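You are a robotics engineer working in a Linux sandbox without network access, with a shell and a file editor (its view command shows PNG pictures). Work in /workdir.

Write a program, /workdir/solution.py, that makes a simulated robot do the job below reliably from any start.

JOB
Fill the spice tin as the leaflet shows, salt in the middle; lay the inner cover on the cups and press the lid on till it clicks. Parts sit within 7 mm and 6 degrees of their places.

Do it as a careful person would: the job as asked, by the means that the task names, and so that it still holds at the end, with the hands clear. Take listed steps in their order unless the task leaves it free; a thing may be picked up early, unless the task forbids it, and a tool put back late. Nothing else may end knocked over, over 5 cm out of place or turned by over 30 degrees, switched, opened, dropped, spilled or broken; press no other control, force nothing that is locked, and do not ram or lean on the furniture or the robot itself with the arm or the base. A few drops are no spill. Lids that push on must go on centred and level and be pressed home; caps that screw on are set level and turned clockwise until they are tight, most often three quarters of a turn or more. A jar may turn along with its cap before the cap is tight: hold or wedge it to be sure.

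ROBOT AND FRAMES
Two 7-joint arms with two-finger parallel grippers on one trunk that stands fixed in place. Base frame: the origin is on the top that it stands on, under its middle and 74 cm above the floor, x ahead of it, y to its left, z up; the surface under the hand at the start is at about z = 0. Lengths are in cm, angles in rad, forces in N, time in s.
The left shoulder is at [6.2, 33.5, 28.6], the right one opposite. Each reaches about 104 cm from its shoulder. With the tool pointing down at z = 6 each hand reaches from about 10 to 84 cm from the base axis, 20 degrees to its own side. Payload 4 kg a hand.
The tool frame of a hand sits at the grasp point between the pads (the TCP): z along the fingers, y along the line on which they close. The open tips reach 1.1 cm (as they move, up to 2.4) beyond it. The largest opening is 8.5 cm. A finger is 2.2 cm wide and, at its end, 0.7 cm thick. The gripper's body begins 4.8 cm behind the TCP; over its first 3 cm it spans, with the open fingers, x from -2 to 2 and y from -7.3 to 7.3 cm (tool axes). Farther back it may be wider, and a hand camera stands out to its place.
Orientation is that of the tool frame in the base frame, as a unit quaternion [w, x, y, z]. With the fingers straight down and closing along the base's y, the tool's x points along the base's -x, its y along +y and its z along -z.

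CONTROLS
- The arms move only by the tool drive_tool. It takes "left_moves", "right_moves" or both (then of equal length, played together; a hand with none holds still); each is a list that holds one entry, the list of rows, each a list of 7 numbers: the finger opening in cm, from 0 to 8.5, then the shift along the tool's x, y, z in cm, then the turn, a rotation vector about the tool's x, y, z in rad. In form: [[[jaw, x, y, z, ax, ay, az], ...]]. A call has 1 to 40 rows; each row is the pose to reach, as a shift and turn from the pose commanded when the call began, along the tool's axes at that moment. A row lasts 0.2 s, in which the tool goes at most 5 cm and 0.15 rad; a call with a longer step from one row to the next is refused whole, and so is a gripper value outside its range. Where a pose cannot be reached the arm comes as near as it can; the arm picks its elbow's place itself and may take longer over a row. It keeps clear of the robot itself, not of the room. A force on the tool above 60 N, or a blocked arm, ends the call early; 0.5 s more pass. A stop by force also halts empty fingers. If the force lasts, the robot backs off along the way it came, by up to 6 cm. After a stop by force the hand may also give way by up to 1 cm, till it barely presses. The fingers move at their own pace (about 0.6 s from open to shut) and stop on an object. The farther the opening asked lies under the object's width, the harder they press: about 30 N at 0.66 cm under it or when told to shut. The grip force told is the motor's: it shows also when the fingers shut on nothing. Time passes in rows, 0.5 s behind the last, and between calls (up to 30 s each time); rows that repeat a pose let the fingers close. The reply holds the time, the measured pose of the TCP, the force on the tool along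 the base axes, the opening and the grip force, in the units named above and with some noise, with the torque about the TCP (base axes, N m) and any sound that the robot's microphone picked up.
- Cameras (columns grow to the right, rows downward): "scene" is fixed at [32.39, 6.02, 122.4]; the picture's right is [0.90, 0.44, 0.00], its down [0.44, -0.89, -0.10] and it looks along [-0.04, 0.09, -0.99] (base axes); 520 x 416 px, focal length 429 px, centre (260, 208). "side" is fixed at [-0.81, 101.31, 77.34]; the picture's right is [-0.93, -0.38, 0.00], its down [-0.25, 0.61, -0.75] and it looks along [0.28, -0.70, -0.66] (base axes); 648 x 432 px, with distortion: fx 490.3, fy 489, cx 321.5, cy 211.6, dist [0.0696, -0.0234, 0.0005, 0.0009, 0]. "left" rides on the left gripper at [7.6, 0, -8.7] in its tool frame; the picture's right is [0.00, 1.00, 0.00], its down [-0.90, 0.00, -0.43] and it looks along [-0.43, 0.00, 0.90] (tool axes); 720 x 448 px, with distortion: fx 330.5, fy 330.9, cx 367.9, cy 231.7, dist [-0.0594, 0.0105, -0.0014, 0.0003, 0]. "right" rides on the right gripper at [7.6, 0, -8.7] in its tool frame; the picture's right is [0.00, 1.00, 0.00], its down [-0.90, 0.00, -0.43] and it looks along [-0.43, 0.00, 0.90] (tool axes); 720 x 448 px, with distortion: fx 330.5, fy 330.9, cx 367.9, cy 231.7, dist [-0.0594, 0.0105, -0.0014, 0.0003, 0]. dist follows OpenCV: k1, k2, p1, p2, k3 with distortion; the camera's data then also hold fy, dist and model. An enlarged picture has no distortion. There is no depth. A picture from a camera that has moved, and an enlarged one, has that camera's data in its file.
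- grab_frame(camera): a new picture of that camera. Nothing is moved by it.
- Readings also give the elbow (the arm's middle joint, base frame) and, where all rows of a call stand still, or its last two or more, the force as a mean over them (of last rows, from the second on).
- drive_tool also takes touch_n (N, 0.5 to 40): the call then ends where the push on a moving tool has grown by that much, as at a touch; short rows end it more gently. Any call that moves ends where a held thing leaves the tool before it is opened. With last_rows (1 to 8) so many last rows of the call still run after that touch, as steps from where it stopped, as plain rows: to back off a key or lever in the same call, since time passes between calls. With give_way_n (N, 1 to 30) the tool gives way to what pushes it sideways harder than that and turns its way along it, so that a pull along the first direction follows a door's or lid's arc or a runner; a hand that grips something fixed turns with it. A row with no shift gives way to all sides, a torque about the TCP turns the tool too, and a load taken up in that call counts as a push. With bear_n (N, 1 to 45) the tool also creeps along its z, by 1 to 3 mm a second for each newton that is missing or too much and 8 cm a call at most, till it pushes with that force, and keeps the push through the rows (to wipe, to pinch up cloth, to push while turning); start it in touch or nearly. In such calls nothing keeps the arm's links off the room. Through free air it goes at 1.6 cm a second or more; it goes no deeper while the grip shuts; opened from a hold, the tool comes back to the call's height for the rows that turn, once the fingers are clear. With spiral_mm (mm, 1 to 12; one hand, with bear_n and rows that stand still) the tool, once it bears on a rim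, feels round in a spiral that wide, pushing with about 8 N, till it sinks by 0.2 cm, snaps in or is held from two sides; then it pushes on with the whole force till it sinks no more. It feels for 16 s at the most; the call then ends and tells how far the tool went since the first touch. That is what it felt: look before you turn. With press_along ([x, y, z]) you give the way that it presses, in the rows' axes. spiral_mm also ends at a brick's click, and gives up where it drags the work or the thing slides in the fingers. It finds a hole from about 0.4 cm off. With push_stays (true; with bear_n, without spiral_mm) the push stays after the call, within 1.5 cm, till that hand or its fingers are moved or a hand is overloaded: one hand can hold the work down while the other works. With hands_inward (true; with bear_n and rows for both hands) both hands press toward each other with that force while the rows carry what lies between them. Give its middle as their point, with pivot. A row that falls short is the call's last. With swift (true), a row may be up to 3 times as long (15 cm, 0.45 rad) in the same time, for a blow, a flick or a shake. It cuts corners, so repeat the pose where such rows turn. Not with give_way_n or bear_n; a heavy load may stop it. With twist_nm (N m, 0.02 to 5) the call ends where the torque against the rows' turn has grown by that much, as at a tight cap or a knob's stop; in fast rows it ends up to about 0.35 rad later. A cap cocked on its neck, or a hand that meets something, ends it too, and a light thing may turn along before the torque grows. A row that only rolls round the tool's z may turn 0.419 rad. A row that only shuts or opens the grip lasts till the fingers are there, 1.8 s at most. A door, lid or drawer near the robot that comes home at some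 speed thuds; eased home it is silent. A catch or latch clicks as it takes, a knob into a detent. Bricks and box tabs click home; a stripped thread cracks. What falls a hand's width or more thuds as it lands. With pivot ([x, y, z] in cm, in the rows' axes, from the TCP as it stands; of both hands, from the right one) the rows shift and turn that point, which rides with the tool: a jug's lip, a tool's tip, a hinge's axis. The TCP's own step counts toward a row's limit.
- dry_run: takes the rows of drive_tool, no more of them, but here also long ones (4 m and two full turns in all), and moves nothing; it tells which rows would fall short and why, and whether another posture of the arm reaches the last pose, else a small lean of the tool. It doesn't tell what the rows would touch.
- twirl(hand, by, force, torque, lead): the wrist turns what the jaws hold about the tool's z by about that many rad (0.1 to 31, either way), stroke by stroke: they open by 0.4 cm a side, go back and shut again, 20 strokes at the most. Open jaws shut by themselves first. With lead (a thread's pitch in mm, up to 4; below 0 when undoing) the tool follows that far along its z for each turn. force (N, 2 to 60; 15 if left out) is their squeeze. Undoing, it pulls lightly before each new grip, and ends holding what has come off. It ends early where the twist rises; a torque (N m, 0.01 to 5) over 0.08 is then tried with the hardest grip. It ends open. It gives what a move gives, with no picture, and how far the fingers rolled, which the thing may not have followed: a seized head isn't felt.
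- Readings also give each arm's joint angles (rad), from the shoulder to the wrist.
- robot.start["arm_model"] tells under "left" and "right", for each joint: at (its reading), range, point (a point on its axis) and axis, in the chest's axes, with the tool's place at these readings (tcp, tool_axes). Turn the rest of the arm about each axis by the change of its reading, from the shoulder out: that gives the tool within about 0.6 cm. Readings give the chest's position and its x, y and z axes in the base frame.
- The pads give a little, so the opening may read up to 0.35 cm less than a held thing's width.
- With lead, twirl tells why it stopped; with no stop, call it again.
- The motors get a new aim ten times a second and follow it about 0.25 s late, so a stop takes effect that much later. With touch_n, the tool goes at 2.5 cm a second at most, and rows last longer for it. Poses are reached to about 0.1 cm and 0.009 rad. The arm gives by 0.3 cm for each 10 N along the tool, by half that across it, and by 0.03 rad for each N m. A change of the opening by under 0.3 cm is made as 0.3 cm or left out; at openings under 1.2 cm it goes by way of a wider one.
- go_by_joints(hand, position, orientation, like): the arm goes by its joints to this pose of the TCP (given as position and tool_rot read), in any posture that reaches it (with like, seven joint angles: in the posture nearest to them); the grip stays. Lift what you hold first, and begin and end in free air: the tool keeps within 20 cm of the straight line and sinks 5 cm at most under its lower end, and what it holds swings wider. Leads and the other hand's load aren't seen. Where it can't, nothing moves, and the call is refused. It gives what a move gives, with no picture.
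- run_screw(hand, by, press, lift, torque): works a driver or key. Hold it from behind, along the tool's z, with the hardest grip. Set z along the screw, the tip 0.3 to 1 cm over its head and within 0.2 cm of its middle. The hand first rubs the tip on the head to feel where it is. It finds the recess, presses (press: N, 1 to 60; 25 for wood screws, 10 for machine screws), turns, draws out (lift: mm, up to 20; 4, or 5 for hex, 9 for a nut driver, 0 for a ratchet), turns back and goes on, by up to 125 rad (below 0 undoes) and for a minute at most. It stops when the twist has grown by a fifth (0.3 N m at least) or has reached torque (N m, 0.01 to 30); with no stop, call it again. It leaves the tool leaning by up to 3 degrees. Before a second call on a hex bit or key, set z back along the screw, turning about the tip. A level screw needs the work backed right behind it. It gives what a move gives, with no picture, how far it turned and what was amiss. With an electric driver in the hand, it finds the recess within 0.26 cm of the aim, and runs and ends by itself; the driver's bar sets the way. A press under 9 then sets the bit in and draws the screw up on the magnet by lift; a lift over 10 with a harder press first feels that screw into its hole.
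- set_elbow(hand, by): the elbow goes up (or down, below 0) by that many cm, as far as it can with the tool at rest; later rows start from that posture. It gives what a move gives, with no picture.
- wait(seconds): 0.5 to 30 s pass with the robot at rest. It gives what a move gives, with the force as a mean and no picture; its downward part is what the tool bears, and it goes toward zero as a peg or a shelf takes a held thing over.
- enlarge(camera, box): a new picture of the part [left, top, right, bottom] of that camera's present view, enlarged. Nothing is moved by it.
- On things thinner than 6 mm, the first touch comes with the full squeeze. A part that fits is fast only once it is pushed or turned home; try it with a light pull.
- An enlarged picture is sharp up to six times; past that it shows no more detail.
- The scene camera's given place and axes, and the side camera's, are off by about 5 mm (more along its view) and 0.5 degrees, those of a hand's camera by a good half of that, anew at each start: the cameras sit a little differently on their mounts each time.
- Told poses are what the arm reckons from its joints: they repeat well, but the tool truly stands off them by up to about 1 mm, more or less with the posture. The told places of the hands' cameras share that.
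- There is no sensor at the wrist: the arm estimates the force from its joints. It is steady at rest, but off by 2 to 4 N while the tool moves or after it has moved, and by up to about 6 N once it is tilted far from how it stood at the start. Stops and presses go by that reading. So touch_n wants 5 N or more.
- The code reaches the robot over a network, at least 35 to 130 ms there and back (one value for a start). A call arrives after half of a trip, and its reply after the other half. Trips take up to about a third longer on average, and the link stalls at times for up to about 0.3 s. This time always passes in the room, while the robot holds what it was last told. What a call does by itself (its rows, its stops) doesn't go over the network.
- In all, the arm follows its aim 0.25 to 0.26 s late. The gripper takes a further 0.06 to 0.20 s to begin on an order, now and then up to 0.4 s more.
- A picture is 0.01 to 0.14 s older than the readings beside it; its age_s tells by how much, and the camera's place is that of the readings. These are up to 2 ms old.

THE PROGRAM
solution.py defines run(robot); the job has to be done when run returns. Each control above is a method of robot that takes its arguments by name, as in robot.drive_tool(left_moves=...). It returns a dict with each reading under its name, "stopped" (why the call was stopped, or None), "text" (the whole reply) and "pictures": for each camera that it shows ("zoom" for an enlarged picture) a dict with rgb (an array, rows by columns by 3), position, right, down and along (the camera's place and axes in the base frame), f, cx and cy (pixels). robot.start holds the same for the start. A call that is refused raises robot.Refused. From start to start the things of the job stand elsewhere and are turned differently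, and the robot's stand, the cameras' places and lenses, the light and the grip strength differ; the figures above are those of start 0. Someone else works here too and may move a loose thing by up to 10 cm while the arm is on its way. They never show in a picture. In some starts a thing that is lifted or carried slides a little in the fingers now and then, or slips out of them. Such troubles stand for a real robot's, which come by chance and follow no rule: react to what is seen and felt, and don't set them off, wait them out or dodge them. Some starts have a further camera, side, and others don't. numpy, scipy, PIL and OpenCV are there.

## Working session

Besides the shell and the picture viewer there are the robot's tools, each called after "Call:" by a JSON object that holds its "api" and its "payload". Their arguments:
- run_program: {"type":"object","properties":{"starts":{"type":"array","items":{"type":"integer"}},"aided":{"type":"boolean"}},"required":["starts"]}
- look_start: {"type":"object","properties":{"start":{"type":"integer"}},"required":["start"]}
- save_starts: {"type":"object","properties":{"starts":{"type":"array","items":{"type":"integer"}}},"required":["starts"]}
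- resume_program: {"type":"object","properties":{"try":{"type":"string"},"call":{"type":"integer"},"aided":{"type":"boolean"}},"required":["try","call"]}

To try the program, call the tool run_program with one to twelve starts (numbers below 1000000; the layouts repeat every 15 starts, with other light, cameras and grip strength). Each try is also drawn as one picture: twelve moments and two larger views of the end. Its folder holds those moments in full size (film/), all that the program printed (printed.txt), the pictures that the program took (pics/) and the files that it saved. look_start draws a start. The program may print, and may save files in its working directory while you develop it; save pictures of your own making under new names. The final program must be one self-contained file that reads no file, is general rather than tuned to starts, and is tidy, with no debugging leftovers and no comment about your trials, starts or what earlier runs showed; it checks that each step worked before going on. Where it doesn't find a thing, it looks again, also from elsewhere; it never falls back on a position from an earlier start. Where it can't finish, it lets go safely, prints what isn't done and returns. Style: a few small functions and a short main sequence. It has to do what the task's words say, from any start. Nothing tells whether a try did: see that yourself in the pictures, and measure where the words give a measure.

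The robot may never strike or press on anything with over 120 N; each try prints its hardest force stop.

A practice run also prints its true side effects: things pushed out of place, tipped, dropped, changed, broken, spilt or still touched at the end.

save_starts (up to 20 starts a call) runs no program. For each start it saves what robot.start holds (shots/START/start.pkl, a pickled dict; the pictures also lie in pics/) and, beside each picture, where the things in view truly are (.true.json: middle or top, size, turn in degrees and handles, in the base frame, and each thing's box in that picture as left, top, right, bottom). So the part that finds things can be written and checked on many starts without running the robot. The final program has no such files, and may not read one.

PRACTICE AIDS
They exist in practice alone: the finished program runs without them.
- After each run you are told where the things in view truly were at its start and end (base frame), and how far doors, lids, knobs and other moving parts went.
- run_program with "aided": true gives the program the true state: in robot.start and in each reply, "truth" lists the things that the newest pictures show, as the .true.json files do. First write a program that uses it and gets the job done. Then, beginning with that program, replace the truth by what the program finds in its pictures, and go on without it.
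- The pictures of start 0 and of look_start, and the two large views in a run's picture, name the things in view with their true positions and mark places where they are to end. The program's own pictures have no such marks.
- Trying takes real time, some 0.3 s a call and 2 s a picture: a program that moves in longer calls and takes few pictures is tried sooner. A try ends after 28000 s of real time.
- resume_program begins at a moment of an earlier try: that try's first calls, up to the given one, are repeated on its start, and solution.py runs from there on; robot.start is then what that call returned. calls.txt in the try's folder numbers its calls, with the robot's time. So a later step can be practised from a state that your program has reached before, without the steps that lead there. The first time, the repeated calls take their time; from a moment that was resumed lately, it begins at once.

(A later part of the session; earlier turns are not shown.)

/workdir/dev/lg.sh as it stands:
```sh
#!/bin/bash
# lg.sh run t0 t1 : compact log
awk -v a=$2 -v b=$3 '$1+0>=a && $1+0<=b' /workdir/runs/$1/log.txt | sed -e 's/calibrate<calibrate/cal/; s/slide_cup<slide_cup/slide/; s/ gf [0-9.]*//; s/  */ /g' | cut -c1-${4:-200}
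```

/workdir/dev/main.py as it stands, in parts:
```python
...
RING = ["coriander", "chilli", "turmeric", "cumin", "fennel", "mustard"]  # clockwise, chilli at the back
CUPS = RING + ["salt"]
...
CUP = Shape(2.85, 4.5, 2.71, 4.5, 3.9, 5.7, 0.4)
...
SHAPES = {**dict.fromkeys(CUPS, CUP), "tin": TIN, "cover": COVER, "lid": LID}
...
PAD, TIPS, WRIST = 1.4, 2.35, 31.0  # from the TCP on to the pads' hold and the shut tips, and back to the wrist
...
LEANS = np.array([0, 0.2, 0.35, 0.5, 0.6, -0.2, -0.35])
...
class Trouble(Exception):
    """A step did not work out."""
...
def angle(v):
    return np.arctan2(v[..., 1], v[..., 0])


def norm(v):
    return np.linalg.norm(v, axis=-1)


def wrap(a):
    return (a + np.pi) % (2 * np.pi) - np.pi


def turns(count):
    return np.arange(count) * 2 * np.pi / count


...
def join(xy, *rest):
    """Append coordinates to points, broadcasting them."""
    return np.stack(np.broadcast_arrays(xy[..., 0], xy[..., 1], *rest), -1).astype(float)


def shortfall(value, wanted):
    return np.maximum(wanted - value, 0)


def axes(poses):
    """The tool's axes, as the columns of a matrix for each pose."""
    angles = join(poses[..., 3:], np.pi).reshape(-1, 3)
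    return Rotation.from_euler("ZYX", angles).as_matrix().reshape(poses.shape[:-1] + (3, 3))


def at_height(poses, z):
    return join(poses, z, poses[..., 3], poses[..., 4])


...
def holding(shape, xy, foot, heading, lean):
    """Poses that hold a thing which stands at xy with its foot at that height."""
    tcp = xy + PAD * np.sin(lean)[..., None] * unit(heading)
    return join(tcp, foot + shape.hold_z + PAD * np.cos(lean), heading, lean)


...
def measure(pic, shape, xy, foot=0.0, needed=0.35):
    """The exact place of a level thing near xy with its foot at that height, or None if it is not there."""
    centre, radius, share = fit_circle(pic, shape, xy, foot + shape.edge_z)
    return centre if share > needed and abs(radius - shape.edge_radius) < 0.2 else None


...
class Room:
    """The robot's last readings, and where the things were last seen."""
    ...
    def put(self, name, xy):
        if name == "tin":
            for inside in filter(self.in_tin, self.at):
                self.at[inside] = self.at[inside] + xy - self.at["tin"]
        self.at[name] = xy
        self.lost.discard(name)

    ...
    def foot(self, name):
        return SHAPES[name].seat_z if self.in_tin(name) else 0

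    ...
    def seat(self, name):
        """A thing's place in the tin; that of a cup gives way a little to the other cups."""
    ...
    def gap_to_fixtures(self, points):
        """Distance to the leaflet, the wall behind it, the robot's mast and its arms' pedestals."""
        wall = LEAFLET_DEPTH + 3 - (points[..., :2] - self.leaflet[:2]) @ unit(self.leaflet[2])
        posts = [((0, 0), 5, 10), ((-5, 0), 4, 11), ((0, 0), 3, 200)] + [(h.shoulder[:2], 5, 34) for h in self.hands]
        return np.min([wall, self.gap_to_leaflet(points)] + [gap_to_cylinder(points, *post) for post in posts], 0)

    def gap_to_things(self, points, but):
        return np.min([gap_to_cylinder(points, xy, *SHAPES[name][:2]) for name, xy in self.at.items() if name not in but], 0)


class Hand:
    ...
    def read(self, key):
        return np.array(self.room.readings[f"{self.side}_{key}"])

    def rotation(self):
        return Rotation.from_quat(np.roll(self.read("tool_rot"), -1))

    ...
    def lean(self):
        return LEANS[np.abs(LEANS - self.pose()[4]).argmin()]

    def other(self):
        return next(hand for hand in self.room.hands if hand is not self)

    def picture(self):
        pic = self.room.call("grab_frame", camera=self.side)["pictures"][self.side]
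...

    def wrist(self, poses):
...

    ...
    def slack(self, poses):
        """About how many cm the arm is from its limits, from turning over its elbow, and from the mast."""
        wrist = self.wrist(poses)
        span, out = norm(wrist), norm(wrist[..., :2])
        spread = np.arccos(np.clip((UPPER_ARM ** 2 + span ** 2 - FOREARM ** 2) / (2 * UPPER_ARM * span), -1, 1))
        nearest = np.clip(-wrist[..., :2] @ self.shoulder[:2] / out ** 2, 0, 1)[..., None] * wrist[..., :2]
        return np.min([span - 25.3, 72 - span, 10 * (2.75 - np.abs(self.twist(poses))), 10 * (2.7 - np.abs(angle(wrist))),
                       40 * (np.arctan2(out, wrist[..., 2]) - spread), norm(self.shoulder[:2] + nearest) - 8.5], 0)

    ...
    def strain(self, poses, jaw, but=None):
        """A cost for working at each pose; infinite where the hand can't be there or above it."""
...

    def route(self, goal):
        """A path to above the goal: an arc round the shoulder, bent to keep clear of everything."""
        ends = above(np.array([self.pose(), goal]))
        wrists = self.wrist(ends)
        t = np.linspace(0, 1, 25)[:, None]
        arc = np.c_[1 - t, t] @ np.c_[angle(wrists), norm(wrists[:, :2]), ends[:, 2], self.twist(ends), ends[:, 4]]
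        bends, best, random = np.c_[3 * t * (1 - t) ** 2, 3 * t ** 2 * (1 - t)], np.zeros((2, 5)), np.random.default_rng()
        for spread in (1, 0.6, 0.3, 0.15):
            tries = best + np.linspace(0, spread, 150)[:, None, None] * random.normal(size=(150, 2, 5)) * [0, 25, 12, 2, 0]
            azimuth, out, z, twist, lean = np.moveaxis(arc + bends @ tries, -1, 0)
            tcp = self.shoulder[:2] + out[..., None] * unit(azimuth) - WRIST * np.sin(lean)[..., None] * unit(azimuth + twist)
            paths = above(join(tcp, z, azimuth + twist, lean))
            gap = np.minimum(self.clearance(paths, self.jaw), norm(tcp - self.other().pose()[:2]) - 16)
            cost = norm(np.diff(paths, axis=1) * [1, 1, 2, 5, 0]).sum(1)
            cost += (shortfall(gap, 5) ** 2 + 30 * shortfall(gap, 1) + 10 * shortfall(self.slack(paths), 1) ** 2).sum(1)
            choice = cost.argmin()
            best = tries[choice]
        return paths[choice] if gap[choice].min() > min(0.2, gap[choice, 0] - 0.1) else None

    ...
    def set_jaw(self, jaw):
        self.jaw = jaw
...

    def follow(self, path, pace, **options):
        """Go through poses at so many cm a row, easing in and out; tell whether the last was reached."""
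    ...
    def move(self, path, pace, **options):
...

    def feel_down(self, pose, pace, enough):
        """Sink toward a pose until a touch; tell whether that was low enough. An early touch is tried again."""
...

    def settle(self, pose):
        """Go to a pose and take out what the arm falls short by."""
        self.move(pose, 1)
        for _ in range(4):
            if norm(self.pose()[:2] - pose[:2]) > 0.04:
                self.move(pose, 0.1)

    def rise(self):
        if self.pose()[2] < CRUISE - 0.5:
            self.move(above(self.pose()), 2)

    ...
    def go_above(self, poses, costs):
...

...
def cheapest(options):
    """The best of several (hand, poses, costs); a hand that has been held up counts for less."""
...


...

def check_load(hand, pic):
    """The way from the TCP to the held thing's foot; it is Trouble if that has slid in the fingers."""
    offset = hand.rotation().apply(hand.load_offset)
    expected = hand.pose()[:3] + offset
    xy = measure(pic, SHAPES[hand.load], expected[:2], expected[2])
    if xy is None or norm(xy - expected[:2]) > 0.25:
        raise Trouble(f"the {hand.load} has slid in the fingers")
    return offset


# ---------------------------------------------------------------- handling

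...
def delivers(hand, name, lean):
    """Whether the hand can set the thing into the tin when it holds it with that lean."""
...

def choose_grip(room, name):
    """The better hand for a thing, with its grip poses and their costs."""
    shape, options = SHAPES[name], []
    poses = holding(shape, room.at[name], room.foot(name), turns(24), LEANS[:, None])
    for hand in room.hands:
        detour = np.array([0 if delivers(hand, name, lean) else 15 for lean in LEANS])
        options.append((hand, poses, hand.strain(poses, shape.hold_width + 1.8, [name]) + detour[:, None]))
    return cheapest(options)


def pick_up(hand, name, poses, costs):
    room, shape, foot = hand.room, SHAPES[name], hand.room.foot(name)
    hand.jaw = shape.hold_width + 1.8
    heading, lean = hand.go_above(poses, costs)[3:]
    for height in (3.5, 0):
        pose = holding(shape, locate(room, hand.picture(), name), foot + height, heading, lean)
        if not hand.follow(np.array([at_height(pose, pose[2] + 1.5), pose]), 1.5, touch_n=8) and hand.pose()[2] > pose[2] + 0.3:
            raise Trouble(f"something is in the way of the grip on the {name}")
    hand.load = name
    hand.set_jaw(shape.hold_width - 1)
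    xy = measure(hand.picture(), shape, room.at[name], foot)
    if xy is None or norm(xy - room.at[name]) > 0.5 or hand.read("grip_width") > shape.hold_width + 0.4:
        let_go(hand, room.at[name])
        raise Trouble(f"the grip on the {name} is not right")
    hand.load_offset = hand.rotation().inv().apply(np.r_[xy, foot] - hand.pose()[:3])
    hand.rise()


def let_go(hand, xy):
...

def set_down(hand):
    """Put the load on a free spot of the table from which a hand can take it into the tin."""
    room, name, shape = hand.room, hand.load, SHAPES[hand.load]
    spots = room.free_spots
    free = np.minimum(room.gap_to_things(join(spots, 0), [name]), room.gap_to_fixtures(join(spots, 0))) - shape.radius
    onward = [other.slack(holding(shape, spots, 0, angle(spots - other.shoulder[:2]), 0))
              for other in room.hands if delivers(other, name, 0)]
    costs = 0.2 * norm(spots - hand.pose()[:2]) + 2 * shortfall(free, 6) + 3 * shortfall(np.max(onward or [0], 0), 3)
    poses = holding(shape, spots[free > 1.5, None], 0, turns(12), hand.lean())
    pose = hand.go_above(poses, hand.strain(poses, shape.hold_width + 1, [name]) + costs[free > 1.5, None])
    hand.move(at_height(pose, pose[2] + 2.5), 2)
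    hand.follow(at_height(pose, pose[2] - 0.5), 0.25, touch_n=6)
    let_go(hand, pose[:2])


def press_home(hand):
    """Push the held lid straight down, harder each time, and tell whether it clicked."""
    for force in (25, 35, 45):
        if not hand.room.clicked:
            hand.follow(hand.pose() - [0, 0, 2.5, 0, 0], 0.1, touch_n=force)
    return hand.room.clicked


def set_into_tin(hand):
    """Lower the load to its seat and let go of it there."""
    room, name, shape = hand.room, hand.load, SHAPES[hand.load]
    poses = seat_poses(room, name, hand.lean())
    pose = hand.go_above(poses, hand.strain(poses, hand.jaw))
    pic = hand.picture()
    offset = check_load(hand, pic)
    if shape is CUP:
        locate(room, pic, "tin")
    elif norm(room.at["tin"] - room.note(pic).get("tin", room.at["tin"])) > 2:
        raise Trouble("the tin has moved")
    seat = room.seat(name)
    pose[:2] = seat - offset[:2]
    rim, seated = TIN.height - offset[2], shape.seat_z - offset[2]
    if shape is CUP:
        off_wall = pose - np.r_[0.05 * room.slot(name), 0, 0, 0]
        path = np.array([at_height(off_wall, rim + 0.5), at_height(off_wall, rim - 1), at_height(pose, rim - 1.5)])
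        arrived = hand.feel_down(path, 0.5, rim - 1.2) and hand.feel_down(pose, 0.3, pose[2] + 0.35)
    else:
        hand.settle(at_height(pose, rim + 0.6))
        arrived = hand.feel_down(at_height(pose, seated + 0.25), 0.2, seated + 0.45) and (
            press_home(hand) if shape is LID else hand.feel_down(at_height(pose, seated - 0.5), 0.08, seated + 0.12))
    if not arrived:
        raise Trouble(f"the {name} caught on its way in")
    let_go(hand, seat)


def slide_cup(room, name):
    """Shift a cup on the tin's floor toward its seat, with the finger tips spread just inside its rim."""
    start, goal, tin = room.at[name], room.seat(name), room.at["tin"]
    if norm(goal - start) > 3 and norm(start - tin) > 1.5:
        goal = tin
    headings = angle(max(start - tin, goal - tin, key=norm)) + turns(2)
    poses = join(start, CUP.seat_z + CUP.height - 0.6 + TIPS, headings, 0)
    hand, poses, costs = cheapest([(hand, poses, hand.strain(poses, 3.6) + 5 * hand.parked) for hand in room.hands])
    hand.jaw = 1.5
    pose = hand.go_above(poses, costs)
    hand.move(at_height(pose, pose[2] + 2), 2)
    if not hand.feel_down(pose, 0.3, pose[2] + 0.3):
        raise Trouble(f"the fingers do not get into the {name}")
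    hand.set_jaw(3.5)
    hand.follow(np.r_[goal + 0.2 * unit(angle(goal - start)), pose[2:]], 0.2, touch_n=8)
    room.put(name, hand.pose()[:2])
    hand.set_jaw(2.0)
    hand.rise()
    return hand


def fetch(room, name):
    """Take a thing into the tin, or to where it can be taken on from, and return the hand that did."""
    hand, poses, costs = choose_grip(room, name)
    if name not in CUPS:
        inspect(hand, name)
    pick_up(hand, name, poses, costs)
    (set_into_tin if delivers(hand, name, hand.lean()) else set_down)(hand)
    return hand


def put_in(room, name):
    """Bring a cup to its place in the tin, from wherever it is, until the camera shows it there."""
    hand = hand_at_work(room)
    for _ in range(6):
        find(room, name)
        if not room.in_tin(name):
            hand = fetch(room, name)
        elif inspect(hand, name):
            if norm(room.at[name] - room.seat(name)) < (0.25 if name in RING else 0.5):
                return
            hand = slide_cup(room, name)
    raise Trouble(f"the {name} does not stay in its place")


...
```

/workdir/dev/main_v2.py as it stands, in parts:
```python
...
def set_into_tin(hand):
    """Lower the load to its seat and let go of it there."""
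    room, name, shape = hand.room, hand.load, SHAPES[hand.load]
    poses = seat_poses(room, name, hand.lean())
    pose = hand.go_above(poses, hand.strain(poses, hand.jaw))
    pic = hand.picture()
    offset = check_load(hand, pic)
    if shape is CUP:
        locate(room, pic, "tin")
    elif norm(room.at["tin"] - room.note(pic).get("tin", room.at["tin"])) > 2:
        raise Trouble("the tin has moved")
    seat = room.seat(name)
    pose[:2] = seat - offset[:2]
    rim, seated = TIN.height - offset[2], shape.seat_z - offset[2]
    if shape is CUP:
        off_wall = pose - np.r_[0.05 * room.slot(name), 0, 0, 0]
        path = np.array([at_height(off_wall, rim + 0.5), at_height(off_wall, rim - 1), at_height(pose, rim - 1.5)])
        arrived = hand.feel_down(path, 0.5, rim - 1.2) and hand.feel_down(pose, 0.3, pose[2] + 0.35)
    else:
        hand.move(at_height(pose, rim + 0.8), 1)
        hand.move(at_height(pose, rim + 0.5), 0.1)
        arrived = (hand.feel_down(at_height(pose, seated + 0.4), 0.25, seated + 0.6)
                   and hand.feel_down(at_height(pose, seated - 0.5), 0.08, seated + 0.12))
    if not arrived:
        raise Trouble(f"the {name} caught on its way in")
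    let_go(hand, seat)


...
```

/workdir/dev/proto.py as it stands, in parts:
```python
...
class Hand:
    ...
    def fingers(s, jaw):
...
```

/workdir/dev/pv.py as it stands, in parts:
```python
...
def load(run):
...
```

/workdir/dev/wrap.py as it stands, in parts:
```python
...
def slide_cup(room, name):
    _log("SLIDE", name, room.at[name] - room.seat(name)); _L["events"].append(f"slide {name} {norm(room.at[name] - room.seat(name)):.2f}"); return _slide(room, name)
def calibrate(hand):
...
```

```bash
cd /workdir; dev/lg.sh 020_start6 440 485 220 | grep -v FIT; grep -h "DRY\|ELBOW" -A1 runs/020_start{3,5,6,10}/log.txt | sed 's/  */ /g' | cut -c1-230 | head -30; grep -h "press_home\|settle" runs/020_start{2,3,6,7,9,10}/log.txt | sed 's/ q \[[^]]*\]//; s/ gf [0-9.]*//; s/  */ /g' | cut -c1-170 | head -50
```

```text
 441.0 #232 pick_up left [38.32 60.82 2.87 0.79 -0. ] w 3.63 F [0.3 0.2 0.7] q [-0.5 0.7 0.3 1.9 -0.3 0.6 0.2] el -4 
 442.7 #233 pick_up left [38.37 60.9 2.87 0.78 -0. ] w 1.84 F [-0.4 -0.6 0.8] q [-0.5 0.7 0.3 1.9 -0.3 0.6 0.2] el -4 
 442.7 #234 pic 54 left pick_up
 445.4 #235 pick_up left [38.36 60.87 14.44 0.79 -0. ] w 1.84 F [ 1. -1.1 -2.3] q [-0.5 0.5 0.4 1.8 -0.2 0.9 0.1] el -4 
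 449.7 #237 set_into_tin left [29.67 18.92 14.57 -0.53 0. ] w 1.84 F [ 0.6 1.2 -1.5] q [ 0.4 0.2 -0.2 2.3 0. 0.7 -0. ] el 2 
 449.7 #238 pic 55 left set_into_tin
 452.4 #239 settle<set_into_tin left [29.85 19.08 10.87 -0.53 0. ] w 1.84 F [-0.5 0.5 0.5] q [ 0.4 0.3 -0.2 2.3 0.1 0.5 -0.1] el 2 
 454.1 #240 settle<set_into_tin left [29.81 18.96 10.94 -0.52 -0. ] w 1.84 F [ 0.5 -0.4 -0.7] q [ 0.4 0.3 -0.2 2.3 0.1 0.5 -0.1] el 2 
 458.3 #241 set_into_tin left [29.85 18.98 7.99 -0.52 -0. ] w 1.84 F [0.3 0.1 1.3] q [ 0.4 0.4 -0.1 2.4 0.1 0.4 -0.2] el 2 
 460.7 #242 set_into_tin left [29.87 18.99 7.79 -0.53 -0. ] w 1.84 F [-0.7 -0.7 1. ] q [ 0.4 0.4 -0.1 2.4 0.1 0.4 -0.1] el 2 ['stopped in row 8 (left hand): the force on the tool changed by as much as was asked; the comm
 462.1 #243 let_go<set_into_tin left [29.83 18.91 7.8 -0.53 -0. ] w 2.39 F [-0.2 -0.7 0.7] q [ 0.4 0.4 -0.1 2.4 0.1 0.4 -0.1] el 2 
 464.2 #244 let_go<set_into_tin left [29.85 18.97 14.5 -0.53 -0. ] w 2.39 F [-0.6 -0.1 -2. ] q [ 0.4 0.2 -0.2 2.3 0.1 0.7 -0.1] el 2 
 466.1 #246 inspect left [29.77 18.95 17.01 -0.53 0.01] w 8.51 F [ 1.5 -0.3 -2.7] q [ 0.4 0.1 -0.2 2.2 0. 0.8 -0. ] el 2 
 466.1 #247 pic 56 left inspect
 468.6 #249 inspect left [29.76 18.96 16.98 -0.52 -0. ] w 8.51 F [ 0.7 -0.5 -1.8] q [ 0.4 0.1 -0.2 2.2 0. 0.8 -0.1] el 2 
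 468.6 #250 pic 57 left inspect
 468.6 TROUBLE pick_up the left hand finds no way
 476.9 #252 park<inspect left [15.8 67.77 19.86 1.3 0.01] w 4.53 F [ 1.2 -1.4 -0.8] q [-0.7 0.3 0.7 2. -0.2 1. 0.3] el -6 
 481.5 #254 inspect right [29.71 19.02 16.98 1.05 -0. ] w 8.49 F [ 0.1 -0.3 0.3] q [ 1.2 0.7 0.1 1.2 -0.1 1.2 -0. ] el 1 
 481.5 #255 pic 58 right inspect
 235.9 ELBOW
 235.9 #136 inspect left [28.1 14.97 14.48 -2.1 0. ] w 6.24 gf 0.0 F [-2. -0.1 0.5] q [ 0.1 0.3 -0.7 2.2 0.3 0.7 1.1] el 6 
--
 246.2 DRY pick_up right hand would fall short: row 25, 26 (row 25: the arm would meet the other arm; short by 0.8 cm and 0.0 rad; another posture of the arm reaches the last pose)
 246.2 DRY pick_up right hand would fall short: row 25, 26 (row 25: the arm would meet the other arm; short by 1.4 cm and 0.017 rad; no clear posture reaches the last pose from here; it does with the tool turned by [0.192, -0.192,
 246.2 DRY pick_up right hand would fall short: row 25, 26 (row 25: the arm would meet the other arm; short by 1.2 cm and 0.017 rad; no clear posture reaches the last pose from here; it does with the tool turned by [0.14, -0.227, 
 252.4 #146 pick_up right [11.02 23.68 14.63 -0.26 0. ] w 7.52 gf 0.1 F [ 0.5 0.2 -0.2] q [ 1.7 0.8 0.4 1.3 -0.3 1.1 -1.5] el 5 
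--
 42.0 ELBOW
 42.0 #16 park<calibrate<calibrate right [24.16 12.35 17.04 -0.26 0. ] w 8.51 gf 0.0 F [0.1 1.6 0.6] q [ 1.5 0.6 0.5 1.6 -0.3 1.1 -1.2] el 6 
--
 138.2 DRY pick_up right hand would fall short: row 9, 24, 25, 26 (row 9: the arm would meet the robot's body; short by 0.9 cm and 0.07 rad; another posture of the arm reaches the last pose)
 138.2 DRY pick_up right hand would fall short: row 11, 23, 24, 25, 26 (row 11: the arm would meet the robot's body; short by 1.2 cm and 0.157 rad; another posture of the arm reaches the last pose)
 138.2 TROUBLE pick_up the right hand finds no way
--
 215.2 ELBOW
 215.2 #110 inspect left [26.78 13.9 14.48 -2.1 0. ] w 6.28 gf 0.0 F [ 0.4 0.2 -0.5] q [ 0.3 0.2 -0.5 2.2 0.2 0.7 1.1] el 5 
--
 251.6 ELBOW
 251.6 #132 inspect left [30.24 15.63 14.53 -2.11 0. ] w 6.25 gf 0.1 F [-0.9 -1.6 0.9] q [ 0.1 0.3 -0.7 2.2 0.3 0.7 1.2] el 7 
 571.5 #316 settle<set_into_tin left [32.22 18.97 10.76 -0.53 -0. ] w 1.89 F [ 0.1 0.2 -1.9] el -0 
 572.9 #317 settle<set_into_tin left [32.16 18.89 10.82 -0.52 0.01] w 1.89 F [ 0.3 0.6 -1.4] el -0 
 616.7 #342 settle<set_into_tin right [32.21 18.95 12.47 1.05 0. ] w 2.75 F [ 0. -0.1 0.8] el -2 
 618.3 #343 settle<set_into_tin right [32.27 18.9 12.4 1.05 0. ] w 2.75 F [-0.6 -1.3 -0.1] el -1 
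 627.6 #345 press_home<set_into_tin right [32.26 19.02 10.15 1.05 -0.01] w 2.75 F [ 0.1 -1.4 1.2] el -2 ['heard: snap', 'stopped in row 29 (right hand): the force on the 
 513.6 #304 settle<set_into_tin left [31.41 20.15 10.83 -0.52 -0. ] w 1.85 F [-1. -0.7 0.1] el 3 
 515.0 #305 settle<set_into_tin left [31.44 20.1 10.91 -0.52 0. ] w 1.85 F [-0.7 -1.5 -1.1] el 3 
 516.3 #306 settle<set_into_tin left [31.4 20.02 10.87 -0.52 0. ] w 1.85 F [-0.4 -1. -0.2] el 3 
 517.7 #307 settle<set_into_tin left [31.41 20.03 10.86 -0.52 -0.01] w 1.85 F [-1.7 -0.6 0.9] el 3 
 560.7 #332 settle<set_into_tin right [31.3 19.95 12.39 1.05 0. ] w 2.77 F [-0.8 0. -0.7] el -1 
 562.1 #333 settle<set_into_tin right [31.31 19.97 12.43 1.05 0. ] w 2.77 F [-0.7 -0.1 -0.7] el -1 
 563.4 #334 settle<set_into_tin right [31.2 20.01 12.37 1.05 0. ] w 2.77 F [-0.9 -0.5 -0.7] el -1 
 564.8 #335 settle<set_into_tin right [31.26 19.91 12.41 1.04 0. ] w 2.77 F [-0.9 0.3 -1. ] el -1 
 566.1 #336 settle<set_into_tin right [31.24 19.92 12.42 1.04 0. ] w 2.77 F [-1. 0.4 -0.9] el -0 
 575.3 #338 press_home<set_into_tin right [31.25 20.14 10.17 1.05 -0.01] w 2.77 F [ 0.6 -0.1 0.7] el -1 ['heard: snap', 'stopped in row 29 (right hand): the force on the 
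 452.4 #239 settle<set_into_tin left [29.85 19.08 10.87 -0.53 0. ] w 1.84 F [-0.5 0.5 0.5] el 2 
 454.1 #240 settle<set_into_tin left [29.81 18.96 10.94 -0.52 -0. ] w 1.84 F [ 0.5 -0.4 -0.7] el 2 
 503.6 #268 settle<set_into_tin right [29.88 19.11 12.4 1.04 0.2 ] w 2.76 F [-0.4 1. -0.3] el 0 
 505.1 #269 settle<set_into_tin right [29.91 19.21 12.37 1.04 0.2 ] w 2.76 F [-0.3 1. -1. ] el 0 
 512.9 #271 press_home<set_into_tin right [29.94 19.28 10.66 1.05 0.19] w 2.76 F [1.7 2.8 2.1] el 0 ['heard: snap', 'stopped in row 23 (right hand): the force on the tool
 469.9 #278 settle<set_into_tin left [33.55 19.98 10.82 -0.52 0. ] w 1.82 F [-0.2 0.8 -0.2] el 3 
 514.3 #303 settle<set_into_tin right [33.6 19.97 12.37 1.05 0. ] w 2.77 F [-0.5 -0.8 -2.2] el -0 
 515.6 #304 settle<set_into_tin right [33.45 19.97 12.44 1.05 -0. ] w 2.77 F [ 1.7 1. -2.7] el -0 
 517.0 #305 settle<set_into_tin right [33.52 19.99 12.4 1.05 -0. ] w 2.77 F [-0.4 0.8 -3.3] el -0 
 526.0 #307 press_home<set_into_tin right [33.61 20.16 10.15 1.05 -0.01] w 2.77 F [-1.5 -1.4 0.2] el -0 ['heard: snap', 'stopped in row 28 (right hand): the force on the 
 370.1 #212 settle<set_into_tin left [31.71 19.68 10.84 -0.53 -0. ] w 1.85 F [-1.2 -1.5 -0.7] el 5 
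 413.7 #237 settle<set_into_tin right [31.73 19.59 12.32 1.05 -0. ] w 2.75 F [ 0.4 0.3 -0.6] el 2 
 415.3 #238 settle<set_into_tin right [31.67 19.68 12.46 1.04 0. ] w 2.75 F [-0.1 0. -0.5] el 1 
 423.1 #240 press_home<set_into_tin right [31.63 19.69 10.59 1.05 0. ] w 2.75 F [0.6 0.6 2.4] el 1 ['heard: snap', 'stopped in row 22 (right hand): the force on the tool 
 412.2 #227 settle<set_into_tin left [33.4 20.84 10.79 -0.52 0. ] w 1.87 F [ 0.4 -0.4 -0.3] el 3 
 413.6 #228 settle<set_into_tin left [33.4 20.73 10.77 -0.52 0. ] w 1.87 F [0. 0.3 0. ] el 3 
 415.0 #229 settle<set_into_tin left [33.48 20.72 10.76 -0.53 -0. ] w 1.87 F [ 0.8 -1.3 -0.2] el 3 
 416.4 #230 settle<set_into_tin left [33.44 20.82 10.83 -0.52 -0. ] w 1.87 F [ 0.2 -1.2 -0.2] el 3 
 417.8 #231 settle<set_into_tin left [33.41 20.73 10.79 -0.52 -0. ] w 1.87 F [ 0.7 -0.8 -1. ] el 3 
 462.5 #256 settle<set_into_tin right [33.29 20.9 12.47 1.05 -0.01] w 2.75 F [ 1.3 0. -0.3] el 0 
 471.7 #258 press_home<set_into_tin right [33.43 21.06 10.2 1.05 -0. ] w 2.75 F [3.4 1.1 2.6] el 0 ['heard: snap', 'stopped in row 29 (right hand): the force on the tool 
```

```bash
cd /workdir/dev; python3 - <<'E'
s=open('main.py').read()
def rep(a,b):
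    global s
    assert s.count(a)==1,(s.count(a),a)
    s=s.replace(a,b)
def between(a,b,new):
    global s
    i=s.index(a); j=s.index(b,i); s=s[:i]+new+s[j:]
between("    def settle(self, pose):","    def rise(self):","")
rep("        hand.settle(at_height(pose, rim + 0.6))\n","        hand.move(at_height(pose, rim + 0.8), 1)\n        hand.move(at_height(pose, rim + 0.5), 0.1)\n")
rep('''        """About how many cm the arm is from its limits, from turning over its elbow, and from the mast."""''',
    '''        """About how many cm the arm is from its limits, from turning over, from the mast and the other arm."""''')
rep('''40 * (np.arctan2(out, wrist[..., 2]) - spread), norm(self.shoulder[:2] + nearest) - 8.5], 0)''',
    '''40 * (np.arctan2(out, wrist[..., 2]) - spread), norm(self.shoulder[:2] + nearest) - 8.5,
                       norm(wrist + self.shoulder - self.other().shoulder) - 16], 0)''')
rep("* [0, 25, 12, 2, 0]","* [0.5, 25, 12, 2, 0]")
rep('''    hand.load_offset = hand.rotation().inv().apply(np.r_[xy, foot] - hand.pose()[:3])
    hand.rise()
''','''    hand.load_offset = hand.rotation().inv().apply(np.r_[xy, foot] - hand.pose()[:3])
    hand.rise()
    hand.load_offset = check_load(hand, hand.picture())
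''')
between("def check_load(hand, pic):","# ---------------------------------------------------------------- handling",'''def check_load(hand, pic):
    """Where the held thing's foot is in the tool frame; it is Trouble if that has slid in the fingers."""
    expected = hand.pose()[:3] + hand.rotation().apply(hand.load_offset)
    xy = measure(pic, SHAPES[hand.load], expected[:2], expected[2])
    if xy is None or norm(xy - expected[:2]) > 0.25:
        raise Trouble(f"the {hand.load} has slid in the fingers")
    return hand.rotation().inv().apply(np.r_[xy, expected[2]] - hand.pose()[:3])


''')
rep("    offset = check_load(hand, pic)\n","    check_load(hand, pic)\n")
rep("    seat = room.seat(name)\n","    seat, offset = room.seat(name), hand.rotation().apply(hand.load_offset)\n")
between("def choose_grip(room, name):","def pick_up(",'''def grips(hand, name, xy, foot, leans):
    """Poses that take a thing at xy, and their costs; a grip that can't go on into the tin costs more."""
    shape = SHAPES[name]
    poses = holding(shape, xy[..., None, None, :], foot, turns(24), leans[:, None])
    detour = np.array([[0 if delivers(hand, name, lean) else 15] for lean in leans])
    return poses, hand.strain(poses, shape.hold_width + 1.8, [name]) + detour


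''')
between("def set_down(hand):","def press_home(hand):",'''def set_down(hand):
    """Put the load on a free spot of the table from which a hand can take it into the tin."""
    room, name, shape = hand.room, hand.load, SHAPES[hand.load]
    spots = join(room.free_spots, 0)
    free = np.minimum(room.gap_to_things(spots, [name]), room.gap_to_fixtures(spots)) - shape.radius
    spots, free = spots[free > 1.5, :2], free[free > 1.5]
    onward = [grips(other, name, spots, 0, LEANS[:1])[1].min((1, 2)) + 10 * other.setbacks for other in room.hands]
    costs = 0.2 * norm(spots - hand.pose()[:2]) + 2 * shortfall(free, 6) + 2 * np.min(onward, 0).clip(0, 40)
    poses = holding(shape, spots[:, None], 0, turns(12), hand.lean())
    pose = hand.go_above(poses, hand.strain(poses, shape.hold_width + 1, [name]) + costs[:, None])
    hand.move(at_height(pose, pose[2] + 2.5), 2)
    hand.follow(at_height(pose, pose[2] - 0.5), 0.25, touch_n=6)
    let_go(hand, pose[:2])


''')
between("def slide_cup(room, name):","def fetch(room, name):",'''def reseat(room, name):
    """Take a cup that stands wrongly in the tin by the inside of its rim, and set it on its seat."""
    places = np.array([room.at[name], room.seat(name)])
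    outward = places - room.at["tin"]
    headings = np.where(norm(outward) > 2, angle(outward), angle(max(outward, key=norm)))
    headings[1] = headings[0] + wrap(2 * (headings[1] - headings[0])) / 2
    poses = join(places, CUP.seat_z + CUP.height - 0.6 + TIPS, headings + turns(2)[:, None], 0)
    hand, poses, costs = cheapest([(hand, poses, hand.strain(poses, 4.6).sum(1) + 5 * hand.parked) for hand in room.hands])
    hand.jaw = 1.5
    start = hand.go_above(poses[:, 0], costs)
    goal, lift = poses[norm(poses[:, 0] - start).argmin(), 1], 0.2 if norm(places[1] - places[0]) < 1 else 5.5
    hand.move(at_height(start, start[2] + 2), 2)
    if not hand.feel_down(start, 0.3, start[2] + 0.3):
        raise Trouble(f"the fingers do not get into the {name}")
    hand.set_jaw(4.6)
    hand.move(at_height(np.array([start, goal]), start[2] + lift), min(lift, 1))
    hand.feel_down(goal, 0.3, goal[2] + 0.3)
    hand.set_jaw(2.8)
    room.put(name, goal[:2])
    hand.rise()
    return hand


''')
rep("    hand, poses, costs = choose_grip(room, name)\n","    hand, poses, costs = cheapest([(hand, *grips(hand, name, room.at[name], room.foot(name), LEANS)) for hand in room.hands])\n")
rep("hand = slide_cup(room, name)","hand = reseat(room, name)")
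rep("< (0.25 if name in RING else 0.5):","< (0.3 if name in RING else 0.45):")
open('main.py','w').write(s)
w=open('wrap.py').read().replace("slide_cup","reseat").replace('f"slide {name}','f"reseat {name}')
open('wrap.py','w').write(w)
E
cat > off.py <<'E'
import pickle,json,glob,numpy as np,time
import main; from main import *
np.set_printoptions(suppress=True,precision=2,linewidth=170)
TRUE={"spice tin":"tin","inner cover":"cover","window lid":"lid","mustard seed cup":"mustard",**{n+" cup":n for n in CUPS}}
class Fake:
    class Refused(Exception): pass
def room_of(s):
    r=Fake(); r.start=pickle.load(open(f'../shots/{s}/start.pkl','rb')); room=Room(r)
    for f in glob.glob(f'../shots/{s}/pics/*.true.json'):
        for t in json.load(open(f))['things']:
            if t['name'] in TRUE: room.at[TRUE[t['name']]]=np.array(t['centre'][:2])
    pairs=np.array(list(itertools.combinations(room.at.values(),2)))
    room.free_spots=np.unique(np.linspace(pairs[:,0],pairs[:,1],12).reshape(-1,2).round(),axis=0)
    return room
def place(h,pose):
    pose=np.array(pose,float); h.room.readings[f'{h.side}_position']=pose[:3]; h.room.readings[f'{h.side}_tool_rot']=np.roll(Rotation.from_matrix(axes(pose)).as_quat(),1)
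E
python3 - <<'E'
from off import *
room=room_of(5); R,L=room.hands
place(R,[-16.44,-16.33,20,2.5,0]); place(L,[25.5,63.3,20,1,0])
for n in room.at:
    if n=='tin': continue
    for h in room.hands:
        p,c=grips(h,n,room.at[n],0,LEANS)
        if np.isfinite(c.min()):
            g=p.reshape(-1,5)[c.argmin()]; t=time.time(); ok=sum(h.route(g) is not None for k in range(6))
            print(n,h.side,g,round(c.min(),1),ok,round((time.time()-t)/6,2))
R.load='lid'; t=time.time(); grips(R,'lid',room.free_spots,0,LEANS[:1]); print(len(room.free_spots),time.time()-t)
E
```

```text
salt right [18.44 34.86  5.27  5.76  0.2 ] 20.5 5 0.2
salt left [18.85 35.17  5.13  0.26  0.5 ] 22.0 6 0.2
mustard right [40.96 27.56  5.27  1.05 -0.2 ] 19.3 4 0.2
mustard left [41.1  27.8   5.3   0.52  0.  ] 1.4 6 0.2
lid right [ -5.74 -18.86   4.32   2.36   0.35] 5.1 6 0.21
lid left [ -5.98 -18.86   4.23   2.62   0.5 ] 8.9 0 0.2
cover left [52.2  41.8   2.8   0.26  0.  ] 1.5 6 0.2
fennel right [27.6  29.2   5.3   1.31  0.  ] 2.0 4 0.2
fennel left [27.87 29.27  5.27  0.26  0.2 ] 18.5 6 0.21
cumin right [-7.52  9.54  5.22  2.62  0.35] 26.1 6 0.2
cumin left [-7.1   9.3   5.3   2.09  0.  ] 4.1 6 0.26
coriander right [9.6  5.7  5.3  0.79 0.  ] 4.0 6 0.21
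coriander left [9.6  5.7  5.3  0.26 0.  ] 2.1 6 0.21
chilli right [36.   21.    5.3   1.05  0.  ] 1.9 6 0.25
chilli left [36.   21.    5.3   0.52  0.  ] 1.4 6 0.2
turmeric right [ 2.76 15.68  5.22  2.88 -0.35] 21.9 5 0.22
turmeric left [ 1.88 15.56  5.22  3.67  0.35] 21.6 6 0.2
395 0.4697885513305664
```

```bash
cd /workdir/dev; sed -i 's/for spread in (1, 0.6, 0.3, 0.15):/for spread in (1, 1, 0.6, 0.4, 0.25, 0.15):/' main.py; cat main.py wrap.py > ../solution.py
```

```text
(no output)
```

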